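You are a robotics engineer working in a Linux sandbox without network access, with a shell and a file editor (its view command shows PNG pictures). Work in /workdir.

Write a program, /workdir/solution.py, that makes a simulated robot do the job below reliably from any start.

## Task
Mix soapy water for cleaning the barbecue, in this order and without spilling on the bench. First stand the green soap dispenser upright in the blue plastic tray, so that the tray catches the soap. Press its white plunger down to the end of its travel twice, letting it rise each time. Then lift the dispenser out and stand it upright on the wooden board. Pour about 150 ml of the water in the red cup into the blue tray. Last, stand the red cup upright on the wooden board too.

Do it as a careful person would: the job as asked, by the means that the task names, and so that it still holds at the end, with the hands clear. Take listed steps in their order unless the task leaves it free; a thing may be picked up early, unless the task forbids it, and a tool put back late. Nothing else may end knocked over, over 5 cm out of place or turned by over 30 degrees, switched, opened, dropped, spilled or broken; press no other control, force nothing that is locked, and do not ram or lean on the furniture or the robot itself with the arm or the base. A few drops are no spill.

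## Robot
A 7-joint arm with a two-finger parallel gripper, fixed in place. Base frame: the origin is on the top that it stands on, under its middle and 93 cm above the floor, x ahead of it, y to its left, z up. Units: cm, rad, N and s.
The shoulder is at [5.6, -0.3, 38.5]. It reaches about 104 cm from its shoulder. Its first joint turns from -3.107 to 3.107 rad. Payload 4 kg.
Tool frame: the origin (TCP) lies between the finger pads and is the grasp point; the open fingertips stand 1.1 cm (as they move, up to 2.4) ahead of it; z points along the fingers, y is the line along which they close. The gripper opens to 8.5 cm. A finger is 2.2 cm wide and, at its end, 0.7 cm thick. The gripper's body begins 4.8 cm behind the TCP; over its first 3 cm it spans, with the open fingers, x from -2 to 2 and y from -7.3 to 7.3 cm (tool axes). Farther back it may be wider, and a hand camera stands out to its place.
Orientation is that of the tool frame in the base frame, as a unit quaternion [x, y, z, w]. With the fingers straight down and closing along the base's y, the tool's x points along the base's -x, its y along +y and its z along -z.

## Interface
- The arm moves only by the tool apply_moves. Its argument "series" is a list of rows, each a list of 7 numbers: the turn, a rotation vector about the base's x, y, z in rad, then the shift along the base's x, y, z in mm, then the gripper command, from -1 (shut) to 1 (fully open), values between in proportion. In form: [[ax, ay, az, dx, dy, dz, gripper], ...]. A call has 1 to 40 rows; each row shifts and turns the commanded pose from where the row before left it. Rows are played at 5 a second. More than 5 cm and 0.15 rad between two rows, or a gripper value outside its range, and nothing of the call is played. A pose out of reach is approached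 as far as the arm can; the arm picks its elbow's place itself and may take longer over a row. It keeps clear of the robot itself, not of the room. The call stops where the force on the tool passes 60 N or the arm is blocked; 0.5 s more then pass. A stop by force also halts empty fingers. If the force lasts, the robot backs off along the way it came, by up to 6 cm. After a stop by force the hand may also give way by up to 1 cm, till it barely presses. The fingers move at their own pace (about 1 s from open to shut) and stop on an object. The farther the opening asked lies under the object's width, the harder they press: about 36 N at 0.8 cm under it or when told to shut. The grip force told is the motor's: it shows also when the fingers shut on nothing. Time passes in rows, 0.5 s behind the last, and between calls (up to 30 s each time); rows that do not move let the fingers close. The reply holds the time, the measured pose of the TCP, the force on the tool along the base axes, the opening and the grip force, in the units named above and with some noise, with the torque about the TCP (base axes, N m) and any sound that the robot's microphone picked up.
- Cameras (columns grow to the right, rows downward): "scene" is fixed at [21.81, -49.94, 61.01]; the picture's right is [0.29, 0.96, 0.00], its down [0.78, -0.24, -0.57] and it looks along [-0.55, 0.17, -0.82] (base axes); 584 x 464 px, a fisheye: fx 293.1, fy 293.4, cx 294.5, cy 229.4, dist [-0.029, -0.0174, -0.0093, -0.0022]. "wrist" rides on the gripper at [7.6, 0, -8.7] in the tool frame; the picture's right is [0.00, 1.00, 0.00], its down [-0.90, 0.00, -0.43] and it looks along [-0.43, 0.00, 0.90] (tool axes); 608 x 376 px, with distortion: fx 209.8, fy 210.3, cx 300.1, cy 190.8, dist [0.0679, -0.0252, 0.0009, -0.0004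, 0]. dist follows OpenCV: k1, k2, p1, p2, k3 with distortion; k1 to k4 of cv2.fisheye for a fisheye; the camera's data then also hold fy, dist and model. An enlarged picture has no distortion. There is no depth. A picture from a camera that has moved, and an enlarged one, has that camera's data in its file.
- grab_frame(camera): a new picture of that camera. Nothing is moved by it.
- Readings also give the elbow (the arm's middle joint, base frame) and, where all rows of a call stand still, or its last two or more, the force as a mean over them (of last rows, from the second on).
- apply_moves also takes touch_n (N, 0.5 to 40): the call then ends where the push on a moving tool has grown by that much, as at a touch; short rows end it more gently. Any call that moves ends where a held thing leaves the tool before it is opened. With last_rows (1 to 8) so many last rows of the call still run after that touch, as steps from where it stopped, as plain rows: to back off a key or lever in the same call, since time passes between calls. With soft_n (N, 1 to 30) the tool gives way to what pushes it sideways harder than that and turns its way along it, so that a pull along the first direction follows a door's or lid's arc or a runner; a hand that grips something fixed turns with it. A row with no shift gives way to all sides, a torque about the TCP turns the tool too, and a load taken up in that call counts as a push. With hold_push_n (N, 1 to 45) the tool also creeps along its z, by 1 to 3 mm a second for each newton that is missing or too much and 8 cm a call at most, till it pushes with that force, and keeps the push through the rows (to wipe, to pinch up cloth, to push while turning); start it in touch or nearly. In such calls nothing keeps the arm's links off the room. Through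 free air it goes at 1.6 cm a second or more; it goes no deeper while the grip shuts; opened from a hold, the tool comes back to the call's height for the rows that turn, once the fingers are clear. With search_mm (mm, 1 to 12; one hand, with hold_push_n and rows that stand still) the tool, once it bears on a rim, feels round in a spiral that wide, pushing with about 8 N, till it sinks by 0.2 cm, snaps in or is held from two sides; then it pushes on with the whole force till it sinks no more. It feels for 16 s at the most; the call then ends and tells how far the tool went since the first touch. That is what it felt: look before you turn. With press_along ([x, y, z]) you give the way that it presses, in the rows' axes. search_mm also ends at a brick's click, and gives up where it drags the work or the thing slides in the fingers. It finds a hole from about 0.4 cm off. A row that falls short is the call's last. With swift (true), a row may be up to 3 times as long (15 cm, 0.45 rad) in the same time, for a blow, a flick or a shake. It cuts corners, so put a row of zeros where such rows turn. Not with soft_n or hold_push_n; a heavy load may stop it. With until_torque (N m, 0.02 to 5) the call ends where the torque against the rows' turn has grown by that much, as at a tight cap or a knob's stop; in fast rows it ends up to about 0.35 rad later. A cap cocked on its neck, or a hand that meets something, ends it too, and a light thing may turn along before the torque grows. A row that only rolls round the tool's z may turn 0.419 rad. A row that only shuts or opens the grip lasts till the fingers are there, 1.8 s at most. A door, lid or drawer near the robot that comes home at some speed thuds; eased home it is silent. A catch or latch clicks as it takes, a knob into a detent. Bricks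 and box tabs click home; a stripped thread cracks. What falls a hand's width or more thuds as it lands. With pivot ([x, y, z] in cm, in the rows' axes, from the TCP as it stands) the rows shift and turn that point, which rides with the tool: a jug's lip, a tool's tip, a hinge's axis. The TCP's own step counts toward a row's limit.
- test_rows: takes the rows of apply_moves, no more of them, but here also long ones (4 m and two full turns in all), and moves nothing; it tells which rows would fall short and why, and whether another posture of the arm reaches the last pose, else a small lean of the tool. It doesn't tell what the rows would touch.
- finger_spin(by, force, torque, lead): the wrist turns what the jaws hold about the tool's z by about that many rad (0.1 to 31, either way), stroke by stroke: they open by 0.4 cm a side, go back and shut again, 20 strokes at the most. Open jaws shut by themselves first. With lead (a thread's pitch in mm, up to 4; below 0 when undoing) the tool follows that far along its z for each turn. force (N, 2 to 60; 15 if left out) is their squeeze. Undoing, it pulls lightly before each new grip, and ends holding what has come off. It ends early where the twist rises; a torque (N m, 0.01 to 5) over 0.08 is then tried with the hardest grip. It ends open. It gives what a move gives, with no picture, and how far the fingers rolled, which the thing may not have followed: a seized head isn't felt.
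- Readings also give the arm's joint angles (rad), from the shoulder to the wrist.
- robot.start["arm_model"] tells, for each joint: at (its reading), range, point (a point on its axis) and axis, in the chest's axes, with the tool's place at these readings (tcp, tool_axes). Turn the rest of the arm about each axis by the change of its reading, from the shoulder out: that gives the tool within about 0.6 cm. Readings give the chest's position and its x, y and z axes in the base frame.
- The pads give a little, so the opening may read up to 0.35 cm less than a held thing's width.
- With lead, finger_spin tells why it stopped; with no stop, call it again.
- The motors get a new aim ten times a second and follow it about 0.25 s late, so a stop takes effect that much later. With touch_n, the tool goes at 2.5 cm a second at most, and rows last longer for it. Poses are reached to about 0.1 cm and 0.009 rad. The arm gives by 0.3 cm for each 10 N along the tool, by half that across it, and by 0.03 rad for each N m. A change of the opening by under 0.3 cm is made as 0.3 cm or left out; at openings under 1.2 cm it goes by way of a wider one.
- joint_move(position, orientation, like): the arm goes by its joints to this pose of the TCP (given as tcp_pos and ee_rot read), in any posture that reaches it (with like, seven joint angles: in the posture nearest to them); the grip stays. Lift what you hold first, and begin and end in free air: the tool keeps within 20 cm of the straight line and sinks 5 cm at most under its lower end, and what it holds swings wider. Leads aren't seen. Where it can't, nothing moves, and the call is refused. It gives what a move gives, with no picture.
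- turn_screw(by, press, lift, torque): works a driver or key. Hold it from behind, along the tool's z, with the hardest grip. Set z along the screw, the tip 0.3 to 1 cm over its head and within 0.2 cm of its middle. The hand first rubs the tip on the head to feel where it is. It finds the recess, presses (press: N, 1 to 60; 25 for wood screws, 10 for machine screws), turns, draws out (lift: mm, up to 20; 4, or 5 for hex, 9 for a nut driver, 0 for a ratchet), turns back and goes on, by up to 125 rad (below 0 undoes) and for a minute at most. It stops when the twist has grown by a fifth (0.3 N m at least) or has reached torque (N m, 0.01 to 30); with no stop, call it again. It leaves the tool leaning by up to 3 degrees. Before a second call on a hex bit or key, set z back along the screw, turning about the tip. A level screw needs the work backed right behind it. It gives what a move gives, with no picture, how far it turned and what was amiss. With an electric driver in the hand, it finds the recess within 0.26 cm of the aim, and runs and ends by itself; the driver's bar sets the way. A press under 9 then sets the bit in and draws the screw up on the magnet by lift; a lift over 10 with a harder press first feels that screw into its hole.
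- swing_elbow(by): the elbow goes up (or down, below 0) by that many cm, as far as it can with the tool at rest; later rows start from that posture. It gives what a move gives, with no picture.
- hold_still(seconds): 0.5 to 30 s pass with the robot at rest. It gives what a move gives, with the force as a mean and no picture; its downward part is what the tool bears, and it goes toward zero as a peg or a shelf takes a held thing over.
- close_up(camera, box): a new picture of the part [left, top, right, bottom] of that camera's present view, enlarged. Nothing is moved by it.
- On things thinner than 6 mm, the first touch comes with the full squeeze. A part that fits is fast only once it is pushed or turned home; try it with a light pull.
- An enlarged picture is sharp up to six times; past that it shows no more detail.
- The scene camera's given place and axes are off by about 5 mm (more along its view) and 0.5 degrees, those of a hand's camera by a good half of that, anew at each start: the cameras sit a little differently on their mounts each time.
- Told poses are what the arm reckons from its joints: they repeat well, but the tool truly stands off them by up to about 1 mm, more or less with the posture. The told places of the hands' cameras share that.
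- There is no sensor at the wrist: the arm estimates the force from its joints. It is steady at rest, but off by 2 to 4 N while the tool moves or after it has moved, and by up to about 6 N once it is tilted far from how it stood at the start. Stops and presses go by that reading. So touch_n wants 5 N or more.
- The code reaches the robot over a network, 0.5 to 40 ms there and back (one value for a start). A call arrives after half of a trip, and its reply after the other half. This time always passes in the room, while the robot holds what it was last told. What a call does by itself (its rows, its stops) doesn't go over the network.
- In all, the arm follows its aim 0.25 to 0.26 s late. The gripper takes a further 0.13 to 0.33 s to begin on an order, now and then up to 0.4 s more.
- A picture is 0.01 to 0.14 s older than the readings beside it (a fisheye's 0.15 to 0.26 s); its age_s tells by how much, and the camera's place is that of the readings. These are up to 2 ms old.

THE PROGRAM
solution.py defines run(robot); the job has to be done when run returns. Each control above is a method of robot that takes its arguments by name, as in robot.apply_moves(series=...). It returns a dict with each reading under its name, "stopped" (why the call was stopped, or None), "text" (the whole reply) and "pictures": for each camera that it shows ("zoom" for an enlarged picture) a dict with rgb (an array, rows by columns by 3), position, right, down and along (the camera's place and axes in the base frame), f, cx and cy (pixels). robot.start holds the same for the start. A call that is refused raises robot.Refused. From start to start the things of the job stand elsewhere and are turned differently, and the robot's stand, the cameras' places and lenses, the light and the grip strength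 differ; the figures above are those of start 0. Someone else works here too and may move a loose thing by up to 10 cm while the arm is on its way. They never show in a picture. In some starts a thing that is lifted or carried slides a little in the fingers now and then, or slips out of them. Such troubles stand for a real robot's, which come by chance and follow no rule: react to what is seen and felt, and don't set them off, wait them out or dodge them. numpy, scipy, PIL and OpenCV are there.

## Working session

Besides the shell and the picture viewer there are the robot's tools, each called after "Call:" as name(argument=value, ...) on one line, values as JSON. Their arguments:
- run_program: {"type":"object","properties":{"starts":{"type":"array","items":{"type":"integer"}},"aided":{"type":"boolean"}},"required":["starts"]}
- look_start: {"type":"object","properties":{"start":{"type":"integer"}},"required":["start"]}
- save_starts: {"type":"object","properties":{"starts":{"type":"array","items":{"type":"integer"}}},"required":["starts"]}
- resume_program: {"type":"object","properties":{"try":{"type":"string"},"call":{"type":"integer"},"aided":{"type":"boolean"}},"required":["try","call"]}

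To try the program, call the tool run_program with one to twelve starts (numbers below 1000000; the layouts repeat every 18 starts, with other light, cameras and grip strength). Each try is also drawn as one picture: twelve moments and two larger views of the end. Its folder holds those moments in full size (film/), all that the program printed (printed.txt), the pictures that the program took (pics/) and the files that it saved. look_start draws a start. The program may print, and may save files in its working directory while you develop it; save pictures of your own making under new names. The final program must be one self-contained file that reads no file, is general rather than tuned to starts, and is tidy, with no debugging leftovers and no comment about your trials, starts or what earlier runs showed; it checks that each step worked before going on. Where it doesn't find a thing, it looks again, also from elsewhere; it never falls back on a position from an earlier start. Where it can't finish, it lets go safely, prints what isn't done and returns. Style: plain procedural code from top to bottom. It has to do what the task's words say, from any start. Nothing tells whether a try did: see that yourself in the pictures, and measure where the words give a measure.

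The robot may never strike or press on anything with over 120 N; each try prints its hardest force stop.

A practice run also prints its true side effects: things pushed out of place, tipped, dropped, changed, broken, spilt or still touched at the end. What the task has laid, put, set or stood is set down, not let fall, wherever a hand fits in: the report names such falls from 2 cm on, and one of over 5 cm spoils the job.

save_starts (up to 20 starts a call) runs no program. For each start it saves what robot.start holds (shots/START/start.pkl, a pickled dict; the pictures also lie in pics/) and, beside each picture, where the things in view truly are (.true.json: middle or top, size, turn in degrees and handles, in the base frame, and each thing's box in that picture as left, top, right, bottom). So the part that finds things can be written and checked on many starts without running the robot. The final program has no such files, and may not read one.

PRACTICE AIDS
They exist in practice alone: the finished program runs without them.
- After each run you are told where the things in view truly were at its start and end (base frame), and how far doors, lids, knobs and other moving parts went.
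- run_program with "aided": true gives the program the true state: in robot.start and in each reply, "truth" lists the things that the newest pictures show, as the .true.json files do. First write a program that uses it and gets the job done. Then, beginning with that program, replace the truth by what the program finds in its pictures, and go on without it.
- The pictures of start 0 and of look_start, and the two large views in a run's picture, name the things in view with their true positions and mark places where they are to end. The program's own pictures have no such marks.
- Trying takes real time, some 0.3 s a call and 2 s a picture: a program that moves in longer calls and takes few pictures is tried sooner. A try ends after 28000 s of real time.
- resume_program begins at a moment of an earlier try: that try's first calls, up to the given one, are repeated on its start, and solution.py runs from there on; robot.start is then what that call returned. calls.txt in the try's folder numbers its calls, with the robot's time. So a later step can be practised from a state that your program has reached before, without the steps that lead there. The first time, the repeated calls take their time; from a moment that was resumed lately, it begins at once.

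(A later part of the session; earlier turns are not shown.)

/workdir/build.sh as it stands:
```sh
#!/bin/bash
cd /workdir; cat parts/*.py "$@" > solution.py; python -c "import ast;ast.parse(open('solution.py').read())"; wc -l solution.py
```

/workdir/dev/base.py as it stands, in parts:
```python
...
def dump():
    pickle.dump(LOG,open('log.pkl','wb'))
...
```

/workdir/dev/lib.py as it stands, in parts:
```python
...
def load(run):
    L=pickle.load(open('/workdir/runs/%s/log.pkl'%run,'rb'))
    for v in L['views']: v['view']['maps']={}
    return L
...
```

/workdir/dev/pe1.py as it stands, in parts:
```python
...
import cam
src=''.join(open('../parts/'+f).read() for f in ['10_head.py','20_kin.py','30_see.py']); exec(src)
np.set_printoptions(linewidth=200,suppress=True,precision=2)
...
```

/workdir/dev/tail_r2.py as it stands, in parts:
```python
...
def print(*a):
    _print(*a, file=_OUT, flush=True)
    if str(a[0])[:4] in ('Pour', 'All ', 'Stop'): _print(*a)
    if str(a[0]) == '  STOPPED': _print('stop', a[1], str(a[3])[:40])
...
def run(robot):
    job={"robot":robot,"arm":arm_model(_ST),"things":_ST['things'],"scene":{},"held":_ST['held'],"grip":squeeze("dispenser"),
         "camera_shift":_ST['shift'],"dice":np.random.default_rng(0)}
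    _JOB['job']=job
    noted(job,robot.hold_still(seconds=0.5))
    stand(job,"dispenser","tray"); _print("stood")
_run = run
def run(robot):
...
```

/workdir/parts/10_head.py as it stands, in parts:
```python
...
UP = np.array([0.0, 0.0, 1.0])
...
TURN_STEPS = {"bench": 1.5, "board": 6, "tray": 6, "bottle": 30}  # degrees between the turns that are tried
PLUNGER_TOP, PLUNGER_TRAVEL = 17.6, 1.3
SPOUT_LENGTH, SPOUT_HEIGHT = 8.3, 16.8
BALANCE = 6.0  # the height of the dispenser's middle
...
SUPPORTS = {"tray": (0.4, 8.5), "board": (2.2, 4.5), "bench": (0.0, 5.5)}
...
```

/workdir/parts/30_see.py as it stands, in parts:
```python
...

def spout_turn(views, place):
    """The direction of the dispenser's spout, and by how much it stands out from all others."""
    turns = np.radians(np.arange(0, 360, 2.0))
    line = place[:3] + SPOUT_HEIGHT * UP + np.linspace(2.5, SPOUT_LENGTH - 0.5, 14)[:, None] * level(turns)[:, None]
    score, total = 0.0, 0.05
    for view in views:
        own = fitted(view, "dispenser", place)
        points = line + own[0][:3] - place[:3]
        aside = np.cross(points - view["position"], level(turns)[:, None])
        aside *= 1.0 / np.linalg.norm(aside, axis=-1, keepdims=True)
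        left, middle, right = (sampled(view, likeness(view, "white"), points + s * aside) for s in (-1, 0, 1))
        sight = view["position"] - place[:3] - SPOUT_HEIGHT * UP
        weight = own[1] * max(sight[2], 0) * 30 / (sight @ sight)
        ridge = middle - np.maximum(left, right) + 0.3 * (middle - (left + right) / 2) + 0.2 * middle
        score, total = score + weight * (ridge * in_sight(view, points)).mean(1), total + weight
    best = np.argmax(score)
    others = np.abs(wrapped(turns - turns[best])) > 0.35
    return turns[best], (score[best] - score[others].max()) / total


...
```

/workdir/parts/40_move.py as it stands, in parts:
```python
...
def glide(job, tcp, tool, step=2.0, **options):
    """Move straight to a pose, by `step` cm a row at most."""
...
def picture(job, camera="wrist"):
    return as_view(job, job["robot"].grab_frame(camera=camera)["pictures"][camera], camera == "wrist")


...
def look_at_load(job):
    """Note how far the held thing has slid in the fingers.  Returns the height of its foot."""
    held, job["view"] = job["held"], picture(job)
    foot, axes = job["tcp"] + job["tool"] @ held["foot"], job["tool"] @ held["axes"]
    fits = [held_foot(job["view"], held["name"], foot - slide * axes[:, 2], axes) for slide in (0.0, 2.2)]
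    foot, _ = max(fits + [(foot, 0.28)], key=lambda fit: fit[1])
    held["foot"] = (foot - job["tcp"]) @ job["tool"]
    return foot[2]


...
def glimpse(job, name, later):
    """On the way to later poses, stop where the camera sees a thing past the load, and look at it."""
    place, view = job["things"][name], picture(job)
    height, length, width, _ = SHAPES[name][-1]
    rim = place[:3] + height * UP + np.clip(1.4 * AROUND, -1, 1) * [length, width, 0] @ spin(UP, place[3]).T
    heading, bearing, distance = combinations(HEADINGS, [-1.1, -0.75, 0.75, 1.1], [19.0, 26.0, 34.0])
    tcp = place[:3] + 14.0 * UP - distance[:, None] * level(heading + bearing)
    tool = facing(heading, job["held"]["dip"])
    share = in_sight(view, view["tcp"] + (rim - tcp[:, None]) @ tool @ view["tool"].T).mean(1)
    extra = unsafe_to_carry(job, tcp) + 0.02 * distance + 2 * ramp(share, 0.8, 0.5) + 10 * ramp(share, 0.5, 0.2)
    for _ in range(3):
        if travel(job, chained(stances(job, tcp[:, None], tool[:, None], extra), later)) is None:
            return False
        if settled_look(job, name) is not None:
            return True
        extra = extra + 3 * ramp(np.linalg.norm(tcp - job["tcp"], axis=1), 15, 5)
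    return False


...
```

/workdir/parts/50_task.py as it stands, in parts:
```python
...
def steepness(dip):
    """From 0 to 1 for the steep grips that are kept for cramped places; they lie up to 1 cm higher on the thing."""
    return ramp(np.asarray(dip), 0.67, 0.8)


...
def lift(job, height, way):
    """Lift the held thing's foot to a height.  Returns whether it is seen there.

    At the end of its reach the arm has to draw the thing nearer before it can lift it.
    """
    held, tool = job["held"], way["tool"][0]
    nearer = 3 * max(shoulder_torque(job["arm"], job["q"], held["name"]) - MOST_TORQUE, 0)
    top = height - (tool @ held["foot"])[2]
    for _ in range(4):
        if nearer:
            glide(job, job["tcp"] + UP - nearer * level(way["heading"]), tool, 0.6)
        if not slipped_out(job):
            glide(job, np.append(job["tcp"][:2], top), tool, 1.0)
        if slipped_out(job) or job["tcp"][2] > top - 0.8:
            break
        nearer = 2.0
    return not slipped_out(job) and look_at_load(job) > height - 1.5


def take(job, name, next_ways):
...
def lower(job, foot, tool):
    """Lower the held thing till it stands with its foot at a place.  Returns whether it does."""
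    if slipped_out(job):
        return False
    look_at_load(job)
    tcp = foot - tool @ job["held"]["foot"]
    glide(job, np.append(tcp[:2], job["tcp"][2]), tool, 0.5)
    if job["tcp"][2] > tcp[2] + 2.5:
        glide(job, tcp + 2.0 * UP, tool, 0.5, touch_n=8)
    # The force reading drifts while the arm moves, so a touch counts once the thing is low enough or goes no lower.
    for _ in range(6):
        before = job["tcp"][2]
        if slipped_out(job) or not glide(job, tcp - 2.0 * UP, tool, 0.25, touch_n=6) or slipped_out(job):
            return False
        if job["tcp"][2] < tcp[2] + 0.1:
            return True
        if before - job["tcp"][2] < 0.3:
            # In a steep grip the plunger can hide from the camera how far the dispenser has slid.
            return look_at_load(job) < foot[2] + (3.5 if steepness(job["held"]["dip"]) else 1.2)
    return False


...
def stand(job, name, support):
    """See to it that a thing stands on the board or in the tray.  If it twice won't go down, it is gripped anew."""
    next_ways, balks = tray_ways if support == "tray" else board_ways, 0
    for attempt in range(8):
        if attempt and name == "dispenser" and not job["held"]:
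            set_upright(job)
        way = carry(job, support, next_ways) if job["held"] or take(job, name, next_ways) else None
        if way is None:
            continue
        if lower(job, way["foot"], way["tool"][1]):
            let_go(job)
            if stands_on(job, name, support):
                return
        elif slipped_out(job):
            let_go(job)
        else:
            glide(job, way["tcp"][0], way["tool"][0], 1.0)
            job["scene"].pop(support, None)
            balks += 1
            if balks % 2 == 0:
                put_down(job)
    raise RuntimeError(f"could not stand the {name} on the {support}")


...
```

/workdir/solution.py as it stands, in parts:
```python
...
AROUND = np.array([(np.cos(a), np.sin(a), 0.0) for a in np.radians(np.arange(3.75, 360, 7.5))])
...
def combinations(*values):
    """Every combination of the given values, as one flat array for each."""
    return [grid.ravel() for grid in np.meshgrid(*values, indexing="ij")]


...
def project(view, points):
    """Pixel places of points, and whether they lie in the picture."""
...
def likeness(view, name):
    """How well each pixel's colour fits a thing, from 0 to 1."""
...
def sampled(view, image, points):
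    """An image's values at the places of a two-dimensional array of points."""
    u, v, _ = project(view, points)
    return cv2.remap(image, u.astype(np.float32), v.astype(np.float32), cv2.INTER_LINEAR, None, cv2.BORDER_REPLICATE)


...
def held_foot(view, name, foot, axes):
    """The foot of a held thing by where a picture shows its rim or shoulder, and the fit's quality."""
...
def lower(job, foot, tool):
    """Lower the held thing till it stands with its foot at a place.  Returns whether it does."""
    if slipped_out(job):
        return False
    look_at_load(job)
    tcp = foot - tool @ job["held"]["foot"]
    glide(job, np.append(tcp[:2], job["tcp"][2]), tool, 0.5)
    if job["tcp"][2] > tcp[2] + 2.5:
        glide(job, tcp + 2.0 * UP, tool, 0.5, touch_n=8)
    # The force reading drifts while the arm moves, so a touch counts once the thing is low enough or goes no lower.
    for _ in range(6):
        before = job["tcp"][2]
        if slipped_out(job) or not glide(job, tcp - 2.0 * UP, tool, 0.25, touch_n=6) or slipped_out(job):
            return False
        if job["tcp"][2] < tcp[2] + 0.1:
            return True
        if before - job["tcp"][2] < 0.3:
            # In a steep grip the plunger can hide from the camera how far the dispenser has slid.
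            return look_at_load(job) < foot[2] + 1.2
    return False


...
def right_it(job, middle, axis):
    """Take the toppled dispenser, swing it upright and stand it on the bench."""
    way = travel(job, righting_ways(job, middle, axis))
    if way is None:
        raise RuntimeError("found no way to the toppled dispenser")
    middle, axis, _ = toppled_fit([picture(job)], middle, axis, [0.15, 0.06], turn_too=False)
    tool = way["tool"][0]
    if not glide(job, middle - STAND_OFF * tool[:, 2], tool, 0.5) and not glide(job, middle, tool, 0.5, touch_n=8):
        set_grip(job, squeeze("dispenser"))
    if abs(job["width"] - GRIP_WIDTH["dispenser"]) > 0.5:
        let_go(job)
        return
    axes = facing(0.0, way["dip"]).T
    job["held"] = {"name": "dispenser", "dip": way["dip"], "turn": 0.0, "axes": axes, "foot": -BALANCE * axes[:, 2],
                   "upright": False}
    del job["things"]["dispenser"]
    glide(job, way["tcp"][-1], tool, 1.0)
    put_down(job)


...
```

```bash
cd /workdir && ./build.sh >/dev/null && cat > dev/collect_held.py <<'E'
import pickle,glob,numpy as np,collections
out=[];cnt=collections.Counter()
for f in sorted(glob.glob('/workdir/runs/*/log.pkl')):
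    if f.split('/')[3][:3]<'018': continue
    try: L=pickle.load(open(f,'rb'))
    except Exception as e: continue
    for v in L['views']:
        h=v.get('held')
        if h and h['name']=='dispenser' and h.get('upright',True) and v['view'].get('model')=='radial' and v['width']>6.9:
            cnt[round(np.degrees(h['dip']))]+=1
            out.append(dict(v,run=f.split('/')[3]))
print(cnt)
print(collections.Counter((o['run'],round(np.degrees(o['held']['dip']))) for o in out if o['held']['dip']>0.7))
pickle.dump(out,open('/workdir/dev/held.pkl','wb'))
E
OMP_NUM_THREADS=1 python dev/collect_held.py; ls -la dev/held.pkl; grep -n "white" parts/*.py
```

```text
Counter({27: 392, 33: 208, 22: 75, 42: 48, 48: 47, 32: 43, 25: 19, 40: 6, 17: 5})
Counter({('027_start5', 48): 10, ('029_start315', 42): 7, ('030_start378', 42): 6, ('034_start1017', 42): 6, ('037_start1017', 42): 6, ('027_start14', 48): 5, ('027_start7', 48): 5, ('042_start1051', 48): 5, ('027_start0', 48): 4, ('027_start18', 48): 4, ('027_start2', 48): 4, ('029_start313', 42): 3, ('030_start367', 42): 3, ('030_start385', 42): 3, ('032_start432', 42): 3, ('029_start324', 42): 2, ('029_start342', 42): 2, ('030_start360', 42): 2, ('030_start369', 48): 2, ('031_start412', 42): 2, ('032_start441', 42): 2, ('037_start27', 48): 2, ('037_start54', 48): 2, ('040_start1051', 48): 2, ('041_start1051', 48): 2, ('032_start456', 42): 1})
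-rw-r--r-- 1 agent agent 581786633 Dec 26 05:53 dev/held.pkl
parts/30_see.py:56:        elif name == "white":
parts/30_see.py:223:        left, middle, right = (sampled(view, likeness(view, "white"), points + s * aside) for s in (-1, 0, 1))
parts/55_upright.py:39:    white = [np.mean([sampled(view, likeness(view, "white"), (middle + (SPOUT_HEIGHT - BALANCE) * axis)[None, None])
parts/55_upright.py:41:    return fits[np.argmax([fit[2] + 0.15 * head for fit, head in zip(fits, white)])]
```

```bash
cd /workdir && cat > dev/head1.py <<'E'
import pickle,numpy as np,cv2,sys
sys.path.insert(0,'/workdir')
import solution as S
V=pickle.load(open('/workdir/dev/held.pkl','rb'))
steep=[v for v in V if v['held']['dip']>0.7]
rest=[v for v in V if v['held']['dip']<=0.7 and v['run'][:3]>='027'][::4]
pickle.dump((steep,rest),open('/workdir/dev/held_s.pkl','wb'))
print(len(steep),len(rest))
ims=[]
for v in steep[::8][:12]:
    view=dict(v['view'],maps={}); h=v['held']
    foot,axes=view['tcp']+view['tool']@h['foot'],view['tool']@h['axes']
    im=cv2.resize(view['rgb'][...,::-1],None,fx=1,fy=1).copy()
    for z,r,c in ((17.6,1.5,(0,0,255)),(17.2,1.8,(255,0,0)),(15.4,1.6,(0,160,0)),(9.9,3.7,(0,255,255))):
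        u,w,_=S.project(view,foot+(S.AROUND*r+z*S.UP)@axes.T)
        for a,b in zip(u,w): cv2.circle(im,(int(a),int(b)),1,c,-1)
    im=im[:,110:500].copy(); cv2.putText(im,'%s %d %d'%(v['run'][:13],v['n'],np.degrees(h['dip'])),(3,14),0,0.5,(0,0,255),1); ims.append(im)
while len(ims)%4: ims.append(0*ims[0])
cv2.imwrite('/workdir/dev/head1.png',np.vstack([np.hstack(ims[i:i+4]) for i in range(0,len(ims),4)]))
E
OMP_NUM_THREADS=1 python dev/head1.py; rm dev/held.pkl
```

```text
95 108
```

View /workdir/dev/head1.png

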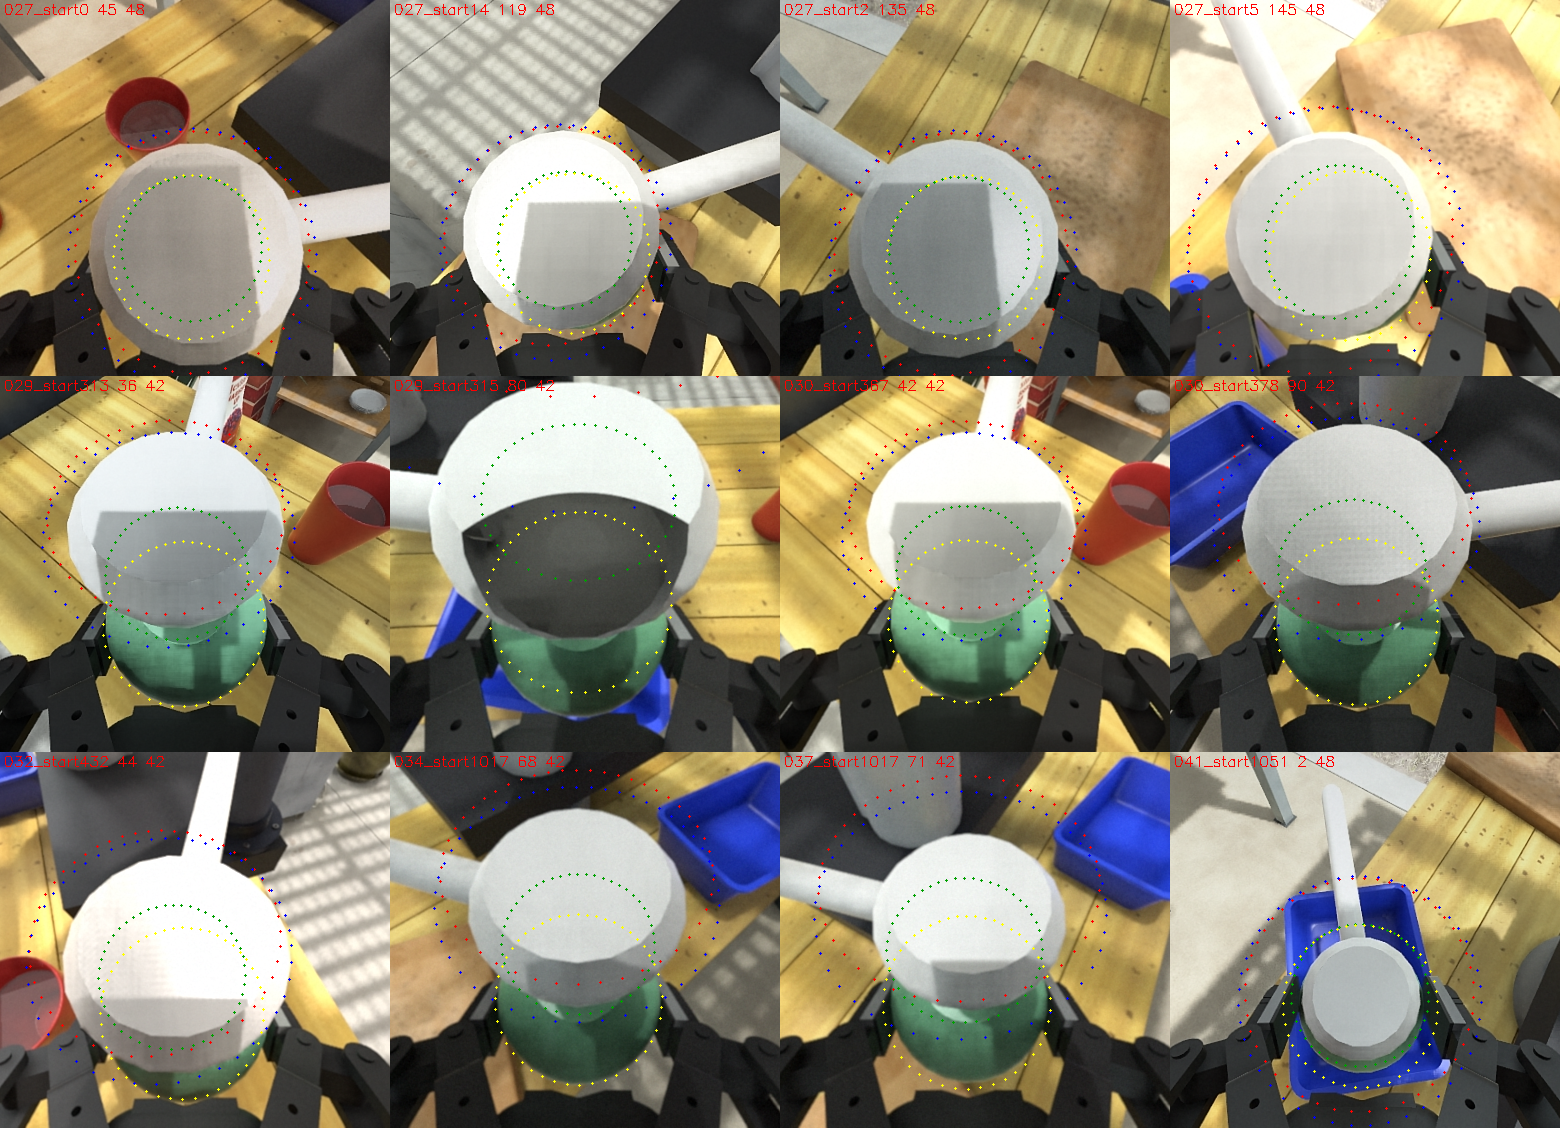

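```bash
cd /workdir && cat > dev/head2.py <<'E'
import pickle,numpy as np,cv2,sys,time
sys.path.insert(0,'/workdir')
import solution as S
from solution import *
steep,rest=pickle.load(open('/workdir/dev/held_s.pkl','rb'))
try: T=pickle.load(open('/workdir/dev/touch.pkl','rb'))
except Exception:
    T={}
    for run in sorted({v['run'] for v in steep}):
        L=pickle.load(open(f'/workdir/runs/{run}/log.pkl','rb'))['log']
        for v in steep:
            if v['run']!=run: continue
            later=[l for l in L if l[0]>v['n']][:8]
            last=None
            for n,name,k,r in later:
                if name=='grab_frame': continue
                if name!='apply_moves': break
                if k['series'][0][6]>0.99:
                    if last is not None and last[1]: T[run,v['n']]=last[0]
                    break
                last=(r['tcp_pos'][2],k.get('touch_n') and r['width']>6.9)
    pickle.dump(T,open('/workdir/dev/touch.pkl','wb'))
def head_slide(view,foot,axes,R,H):
    x,y,slide=combinations(np.arange(-0.8,0.81,0.1),np.arange(-0.6,0.61,0.1),np.arange(-1,4,0.15))
    middles=foot+np.column_stack([x,y,H-slide])@axes.T
    inner,outer=(sampled(view,likeness(view,'white'),middles[:,None]+s*R*AROUND[::2]@axes.T) for s in (0.92,1.08))
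    score=(inner-outer).mean(1)
    b=score.argmax()
    return slide[b],score[b],x[b],y[b]
if __name__=='__main__':
  R,H=float(sys.argv[1]),float(sys.argv[2])
  for v in steep:
    if v['run'][:3]<'027': continue
    view=dict(v['view'],maps={}); h=v['held']
    foot,axes=view['tcp']+view['tool']@h['foot'],view['tool']@h['axes']
    g=lambda f:(view['tcp']-f)@axes[:,2]
    fits=[held_foot(view,'dispenser',foot-s*axes[:,2],axes) for s in (0,2.2)]
    f,q=max(fits,key=lambda f:f[1])
    t=time.process_time(); s,sc,x,y=head_slide(view,foot,axes,R,H); t=time.process_time()-t
    tz=T.get((v['run'],v['n']))
    if tz or len(sys.argv)>3: print('%-14s %3d %2.0f was %.1f body %.1f q%.2f head %.1f q%.2f (%.1f %.1f) %.2fs'%(v['run'],v['n'],np.degrees(h['dip']),g(foot),g(f),q,g(foot)+s,sc,x,y,t), 'touch z',tz)
E
OMP_NUM_THREADS=1 python dev/head2.py 1.6 17.1
```

```text
027_start0      67 48 was 8.7 body 8.7 q0.00 head 8.8 q0.85 (-0.0 -0.0) 0.02s touch z 9.16
027_start0     124 48 was 8.5 body 8.5 q0.00 head 8.6 q0.74 (-0.0 -0.0) 0.02s touch z 10.73
027_start14     50 48 was 8.6 body 10.8 q0.00 head 9.1 q0.77 (-0.0 -0.2) 0.01s touch z 9.57
027_start14    119 48 was 8.7 body 10.8 q0.01 head 8.8 q0.60 (0.1 -0.0) 0.02s touch z 10.94
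027_start18     78 48 was 8.6 body 10.8 q0.00 head 8.7 q0.80 (-0.2 -0.0) 0.02s touch z 9.04
027_start18    149 48 was 8.7 body 10.9 q-0.00 head 8.6 q0.64 (-0.0 -0.4) 0.02s touch z 10.89
027_start2      73 48 was 8.7 body 10.9 q-0.00 head 8.7 q0.90 (-0.0 -0.3) 0.02s touch z 9.06
027_start2     135 48 was 8.7 body 10.9 q-0.00 head 8.7 q0.87 (-0.0 -0.1) 0.02s touch z 10.88
027_start5      79 48 was 8.6 body 10.6 q0.11 head 9.5 q0.87 (-0.0 -0.1) 0.02s touch z 9.93
027_start5     151 48 was 8.7 body 10.6 q0.10 head 9.5 q0.95 (-0.0 -0.1) 0.01s touch z 11.72
027_start7      74 48 was 8.6 body 9.0 q0.30 head 9.0 q0.71 (0.6 -0.1) 0.02s touch z 9.54
027_start7     141 48 was 8.6 body 10.7 q0.10 head 8.8 q0.83 (0.2 0.1) 0.02s touch z 11.09
029_start313    45 42 was 7.4 body 7.7 q0.31 head 8.1 q0.47 (-0.6 -0.0) 0.02s touch z 8.55
029_start315    80 42 was 6.9 body 7.7 q0.32 head 7.8 q0.43 (0.1 0.1) 0.02s touch z 8.52
029_start324    64 42 was 8.1 body 8.1 q0.27 head 8.0 q0.83 (-0.2 -0.1) 0.02s touch z 8.55
029_start342    71 42 was 8.2 body 9.0 q0.17 head 8.1 q0.82 (-0.1 0.1) 0.02s touch z 8.58
030_start367    51 42 was 7.6 body 7.7 q0.29 head 8.1 q0.52 (-0.5 -0.0) 0.02s touch z 8.55
030_start369    52 48 was 8.6 body 8.6 q0.00 head 8.7 q0.58 (0.2 -0.1) 0.02s touch z 9.03
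030_start378   103 42 was 8.1 body 8.0 q0.36 head 8.0 q0.75 (-0.0 0.1) 0.01s touch z 8.52
030_start385    60 42 was 8.0 body 8.4 q0.46 head 8.3 q0.83 (0.1 0.1) 0.01s touch z 9.04
031_start412    45 42 was 8.2 body 8.1 q0.32 head 8.1 q0.60 (-0.0 -0.1) 0.02s touch z 8.53
032_start432    66 42 was 8.1 body 9.1 q0.15 head 8.2 q0.68 (-0.1 -0.1) 0.01s touch z 8.96
032_start441    51 42 was 8.1 body 8.1 q0.30 head 8.1 q0.83 (0.1 0.2) 0.01s touch z 8.55
034_start1017   82 42 was 8.4 body 8.4 q0.42 head 8.3 q0.90 (-0.0 0.1) 0.02s touch z 8.77
037_start1017   82 42 was 8.8 body 8.9 q0.48 head 8.8 q0.87 (0.1 -0.0) 0.02s touch z 9.27
037_start27     76 48 was 8.7 body 10.2 q0.16 head 8.6 q0.94 (-0.0 -0.0) 0.02s touch z 9.14
037_start54     69 48 was 8.6 body 8.6 q0.00 head 8.5 q0.59 (-0.0 -0.0) 0.02s touch z 9.05
040_start1051   65 48 was 8.6 body 10.8 q-0.00 head 8.7 q0.80 (-0.1 -0.1) 0.02s touch z 9.01
041_start1051    2 48 was 8.6 body 10.6 q0.22 head 11.1 q0.88 (-0.0 -0.0) 0.02s touch z 11.54
```

```bash
cd /workdir && python - <<'E'
def sub(p,a,b):
    p='parts/'+p; s=open(p).read()
    assert s.count(a)==1,a
    open(p,'w').write(s.replace(a,b))
sub('50_task.py','''            # In a steep grip the plunger can hide from the camera how far the dispenser has slid.
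            return look_at_load(job) < foot[2] + (3.5 if steepness(job["held"]["dip"]) else 1.2)
''','''            return look_at_load(job) < foot[2] + 1.2
''')
sub('50_task.py','''            glide(job, way["tcp"][0], way["tool"][0], 1.0)
            job["scene"].pop(support, None)
''','''            tool = way["tool"][0]
            glide(job, way["foot"] + SUPPORTS[support][1] * UP - tool @ job["held"]["foot"], tool, 1.0)
            job["scene"].pop(support, None)
''')
sub('10_head.py','''PLUNGER_TOP, PLUNGER_TRAVEL = 17.6, 1.3
''','''PLUNGER_TOP, PLUNGER_RADIUS, PLUNGER_TRAVEL = 17.6, 1.6, 1.3
''')
sub('30_see.py','''def spout_turn(views, place):''','''def foot_by_plunger(view, foot, axes):
    """The foot of the held dispenser by how large its plunger looks from right above, and the fit's quality."""
    x, y, slide = combinations(np.linspace(-0.7, 0.7, 15), np.linspace(-0.7, 0.7, 15), np.arange(-1, 4, 0.15))
    middles = foot + np.column_stack([x, y, PLUNGER_TOP - 0.5 - slide])[:, None] @ axes.T
    ring = PLUNGER_RADIUS * AROUND[::2] @ axes.T
    inner, outer = (sampled(view, likeness(view, "white"), middles + s * ring) for s in (0.92, 1.08))
    score = (inner - outer).mean(1)
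    return foot - slide[score.argmax()] * axes[:, 2], score.max()


def spout_turn(views, place):''')
sub('40_move.py','''    fits = [held_foot(job["view"], held["name"], foot - slide * axes[:, 2], axes) for slide in (0.0, 2.2)]
''','''    if held["name"] == "dispenser" and steepness(held["dip"]):
        fits = [foot_by_plunger(job["view"], foot, axes)]
    else:
        fits = [held_foot(job["view"], held["name"], foot - slide * axes[:, 2], axes) for slide in (0.0, 2.2)]
''')
sub('40_move.py','''    place, view = job["things"][name], picture(job)
    height, length''','''    look_at_load(job)
    place, view = job["things"][name], job["view"]
    height, length''')
E
./build.sh; awk 'length>120{print FILENAME": "FNR}' solution.py
cat > dev/head3.py <<'E'
import pickle,numpy as np,sys
sys.path.insert(0,'/workdir')
from solution import *
steep,rest=pickle.load(open('/workdir/dev/held_s.pkl','rb'))
for v in steep:
    if v['run'][:3]<'027': continue
    view=dict(v['view'],maps={}); h=v['held']
    foot,axes=view['tcp']+view['tool']@h['foot'],view['tool']@h['axes']
    f,q=foot_by_plunger(view,foot,axes)
    g=(view['tcp']-f)@axes[:,2]
    nominal=7.6+steepness(h['dip'])
    if abs(g-nominal)>0.5 or q<0.5: print(v['run'],v['n'],'%.0f grip %.1f q %.2f'%(np.degrees(h['dip']),g,q))
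E
OMP_NUM_THREADS=1 python dev/head3.py
python - <<'E'
t=open('/workdir/dev/tail_r2.py').read()
base=open('/workdir/dev/tail.py').read()
t=t.replace('    stand(job,"dispenser","tray"); _print("stood")\n','''    _lower=globals()['lower']; n=[0]
    def fake(job,foot,tool):
        r=_lower(job,foot,tool); n[0]+=1
        return r and n[0]>2
    globals()['lower']=fake
    stand(job,"dispenser","tray"); _print("stood")
''')
open('/workdir/dev/tail_r3.py','w').write(t)
E
./build.sh dev/tail_r3.py
```

```text
1476 solution.py
027_start14 37 48 grip 9.1 q 0.95
027_start14 50 48 grip 9.1 q 0.77
027_start14 55 48 grip 9.1 q 0.94
027_start5 79 48 grip 9.5 q 0.87
027_start5 84 48 grip 9.5 q 0.94
027_start5 151 48 grip 9.5 q 0.95
027_start5 156 48 grip 9.5 q 0.94
029_start313 45 42 grip 8.1 q 0.47
029_start315 42 42 grip 7.3 q 0.39
029_start315 44 42 grip 7.4 q 0.44
029_start315 66 42 grip 7.6 q 0.57
029_start315 68 42 grip 7.6 q 0.54
029_start315 69 42 grip 7.6 q 0.54
029_start315 80 42 grip 7.8 q 0.43
029_start315 85 42 grip 7.6 q 0.66
037_start1017 68 42 grip 8.7 q 0.82
037_start1017 70 42 grip 8.7 q 0.82
037_start1017 71 42 grip 8.7 q 0.82
037_start1017 82 42 grip 8.8 q 0.87
041_start1051 2 48 grip 11.1 q 0.88
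041_start1051 6 48 grip 11.1 q 0.89
042_start1051 3 48 grip 11.1 q 0.88
042_start1051 10 48 grip 11.5 q 0.87
042_start1051 12 48 grip 11.5 q 0.88
042_start1051 13 48 grip 11.5 q 0.88
042_start1051 21 48 grip 11.5 q 0.91
1576 solution.py
```

Call:
resume_program(try="039_start1051", call=61)

```text
start 1051: the program ran to its end; ended at 344 s after 155 calls; force stops 0; side effects: none; picture: runs/043_start1051/film.png
truly, at the start (base frame, cm): dish soap dispenser middle [1.9, 49.2, 6.6], turned 119.0 degrees; blue plastic tray middle [28.1, 13.7, 2.8], turned 132.0 degrees; dish soap pump middle [3.0, 49.8, 16.5], slid to -0.0 (shut 0.0, open 1.3); wooden board middle [17.3, -35.9, 1.1], turned 167.0 degrees; plastic cup middle [21.1, 44.0, 5.0], turned -91.0 degrees
truly, at the end (base frame, cm): dish soap dispenser middle [26.1, 16.7, 7.0], turned 28.0 degrees; blue plastic tray middle [28.1, 13.7, 2.8], turned 132.0 degrees; dish soap pump middle [26.7, 15.6, 16.9], slid to -0.0 (shut 0.0, open 1.3); wooden board middle [17.3, -35.9, 1.1], turned 167.0 degrees; plastic cup middle [21.1, 44.0, 5.0], turned -91.0 degrees
truly, parts that move: dish soap pump slides from 0 (shut) to 13 (open) mm: -0 at the start, -0 to -0 on the way, -0 at the end
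stop 14 the held thing left the tool; the comman
stood
```

```bash
cd /workdir && grep -E "lower|lift|take|carry|let_go|REFUSED|load|set_up|stand|look tray|STOP" runs/043_start1051/debug.txt | cut -c1-130
```

```text
[  3 101.5s] load grip 11.1 foot z 6.5
[  9 112.6s] look tray@(27.9,14.2) q0.99 s0.89 m0.6 
[ 11 113.9s] look tray@(27.9,14.2) q0.99 s0.89 m0.0 
[ 12 113.9s] load grip 11.1 foot z 2.9
  STOPPED 14 joint_move the held thing left the tool; the commanded pose is now the measured one clock: 121.7 | tcp_pos: [7.22, 42
[ 16 125.0s] let_go [] -> None tcp [ 2.43 45.07 21.9 ] w 8.5 q [ 1.6   1.06 -0.75  1.27 -2.24 -1.8   0.21] 0.0s
[ 16 125.0s] carry ['tray'] -> None tcp [ 2.43 45.07 21.9 ] w 8.5 q [ 1.6   1.06 -0.75  1.27 -2.24 -1.8   0.21] 9.1s
[ 30 143.9s] look tray@(27.9,13.8) q0.80 s0.41 m0.3 
[ 30 143.9s] set_upright None
[ 47 172.8s] load grip 8.0 foot z 5.7
[ 47 172.8s] lift [] -> True tcp [ 5.34 42.62 13.71] w 7.49 q [ 1.6   1.17 -0.81  1.69 -1.87 -1.66  0.13] 0.0s
[ 47 172.8s] take ['dispenser'] -> True tcp [ 5.34 42.62 13.71] w 7.49 q [ 1.6   1.17 -0.81  1.69 -1.87 -1.66  0.13] 0.8s
[ 56 186.6s] carry ['tray'] -> {'dip': 0.73, 'turn': 5.9, 'cost': 1.34} tcp [25.67 16.76 16.91] w 7.49 q [ 1.48  0.76 -0.03  2.29 
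[ 57 186.6s] load grip 8.1 foot z 8.8
[ 60 193.1s] lower [] -> True tcp [25.67 16.62  8.51] w 7.49 q [ 1.52  1.02  0.02  2.26 -2.1  -0.74 -0.15] 0.0s
[ 63 195.4s] load grip 8.1 foot z 8.8
[ 68 205.2s] look tray@(28.2,14.3) q0.99 s0.30 m0.6 
[ 70 206.5s] look tray@(28.2,14.3) q0.99 s0.30 m0.0 
[ 71 206.5s] load grip 8.3 foot z 5.7
[ 75 215.0s] carry ['tray'] -> {'dip': 0.73, 'turn': 5.9, 'cost': 1.21} tcp [25.95 17.14 17.25] w 7.49 q [ 1.47  0.75 -0.03  2.29 
[ 76 215.0s] load grip 8.2 foot z 9.0
[ 79 222.0s] lower [] -> True tcp [26.03 17.2   8.5 ] w 7.49 q [ 1.51  1.03  0.02  2.24 -2.11 -0.76 -0.13] 0.0s
[ 84 232.3s] load grip 8.0 foot z 5.7
[ 89 238.6s] load grip 8.0 foot z 0.2
[ 89 238.6s] lower [] -> True tcp [13.61 33.26  8.25] w 7.49 q [ 1.56  1.12 -0.42  1.76 -2.22 -1.3  -0.01] 0.1s
[ 91 242.7s] let_go [] -> None tcp [ 5.88 37.72 16.26] w 8.5 q [ 1.67  1.04 -0.5   1.53 -2.37 -1.57  0.11] 0.0s
[110 271.5s] look tray@(27.9,13.6) q0.91 s0.57 m0.7 
[110 271.5s] set_upright None
[132 309.6s] load grip 7.6 foot z 5.5
[132 309.6s] lift [] -> True tcp [13.87 33.11 13.12] w 7.49 q [ 1.57  1.14 -0.4   1.59 -2.36 -1.56  0.03] 0.1s
[132 309.6s] take ['dispenser'] -> True tcp [13.87 33.11 13.12] w 7.49 q [ 1.57  1.14 -0.4   1.59 -2.36 -1.56  0.03] 1.8s
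[134 309.6s] load grip 7.6 foot z 5.5
[137 317.1s] look tray@(28.0,14.2) q1.00 s0.39 m0.6 
[139 318.4s] look tray@(28.0,14.2) q1.00 s0.39 m0.0 
[140 318.4s] load grip 7.6 foot z 6.4
[146 330.2s] carry ['tray'] -> {'dip': 0.58, 'turn': -0.24, 'cost': 1.31} tcp [25.97 16.85 16.48] w 7.49 q [ 0.93  1.14 -0.83  2.1
[147 330.2s] load grip 7.6 foot z 8.9
[150 336.9s] lower [] -> True tcp [25.99 16.87  8.05] w 7.49 q [ 0.98  1.35 -0.72  2.05 -1.94 -1.57 -0.45] 0.1s
[152 340.7s] let_go [] -> None tcp [19.18 24.36 14.62] w 8.5 q [ 1.13  1.23 -0.84  1.85 -2.17 -1.73 -0.34] 0.0s
[155 343.9s] look tray@(28.1,13.9) q0.95 s1.00 m0.3 MOVED disp@(26.1,16.9)
[155 343.9s] stands_on ['dispenser', 'tray'] -> True tcp [12.33 24.79 28.42] w 8.5 q [ 1.24  0.6  -0.9   2.05 -2.43 -1.51  0.06] 0
[155 343.9s] stand ['dispenser', 'tray'] -> None tcp [12.33 24.79 28.42] w 8.5 q [ 1.24  0.6  -0.9   2.05 -2.43 -1.51  0.06] 46.3s
```

```bash
cd /workdir && ./build.sh && awk 'length>120{print FILENAME": "FNR}' solution.py; grep -nE "pickle|truth|debug|open\(" solution.py; cp solution.py dev/final_c.py; diff dev/final_b.py solution.py
```

```text
1476 solution.py
28c28
< PLUNGER_TOP, PLUNGER_TRAVEL = 17.6, 1.3
---
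> PLUNGER_TOP, PLUNGER_RADIUS, PLUNGER_TRAVEL = 17.6, 1.6, 1.3
569a570,579
> def foot_by_plunger(view, foot, axes):
>     """The foot of the held dispenser by how large its plunger looks from right above, and the fit's quality."""
>     x, y, slide = combinations(np.linspace(-0.7, 0.7, 15), np.linspace(-0.7, 0.7, 15), np.arange(-1, 4, 0.15))
>     middles = foot + np.column_stack([x, y, PLUNGER_TOP - 0.5 - slide])[:, None] @ axes.T
>     ring = PLUNGER_RADIUS * AROUND[::2] @ axes.T
>     inner, outer = (sampled(view, likeness(view, "white"), middles + s * ring) for s in (0.92, 1.08))
>     score = (inner - outer).mean(1)
>     return foot - slide[score.argmax()] * axes[:, 2], score.max()
> 
> 
791c801,804
<     fits = [held_foot(job["view"], held["name"], foot - slide * axes[:, 2], axes) for slide in (0.0, 2.2)]
---
>     if held["name"] == "dispenser" and steepness(held["dip"]):
>         fits = [foot_by_plunger(job["view"], foot, axes)]
>     else:
>         fits = [held_foot(job["view"], held["name"], foot - slide * axes[:, 2], axes) for slide in (0.0, 2.2)]
829c842,843
<     place, view = job["things"][name], picture(job)
---
>     look_at_load(job)
>     place, view = job["things"][name], job["view"]
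1154,1155c1168,1169
<     """See to it that a thing stands on the board or in the tray."""
<     next_ways = tray_ways if support == "tray" else board_ways
---
>     """See to it that a thing stands on the board or in the tray.  If it twice won't go down, it is gripped anew."""
>     next_ways, balks = tray_ways if support == "tray" else board_ways, 0
1169c1183,1184
<             glide(job, way["tcp"][0], way["tool"][0], 1.0)
---
>             tool = way["tool"][0]
>             glide(job, way["foot"] + SUPPORTS[support][1] * UP - tool @ job["held"]["foot"], tool, 1.0)
1170a1186,1188
>             balks += 1
>             if balks % 2 == 0:
>                 put_down(job)
```

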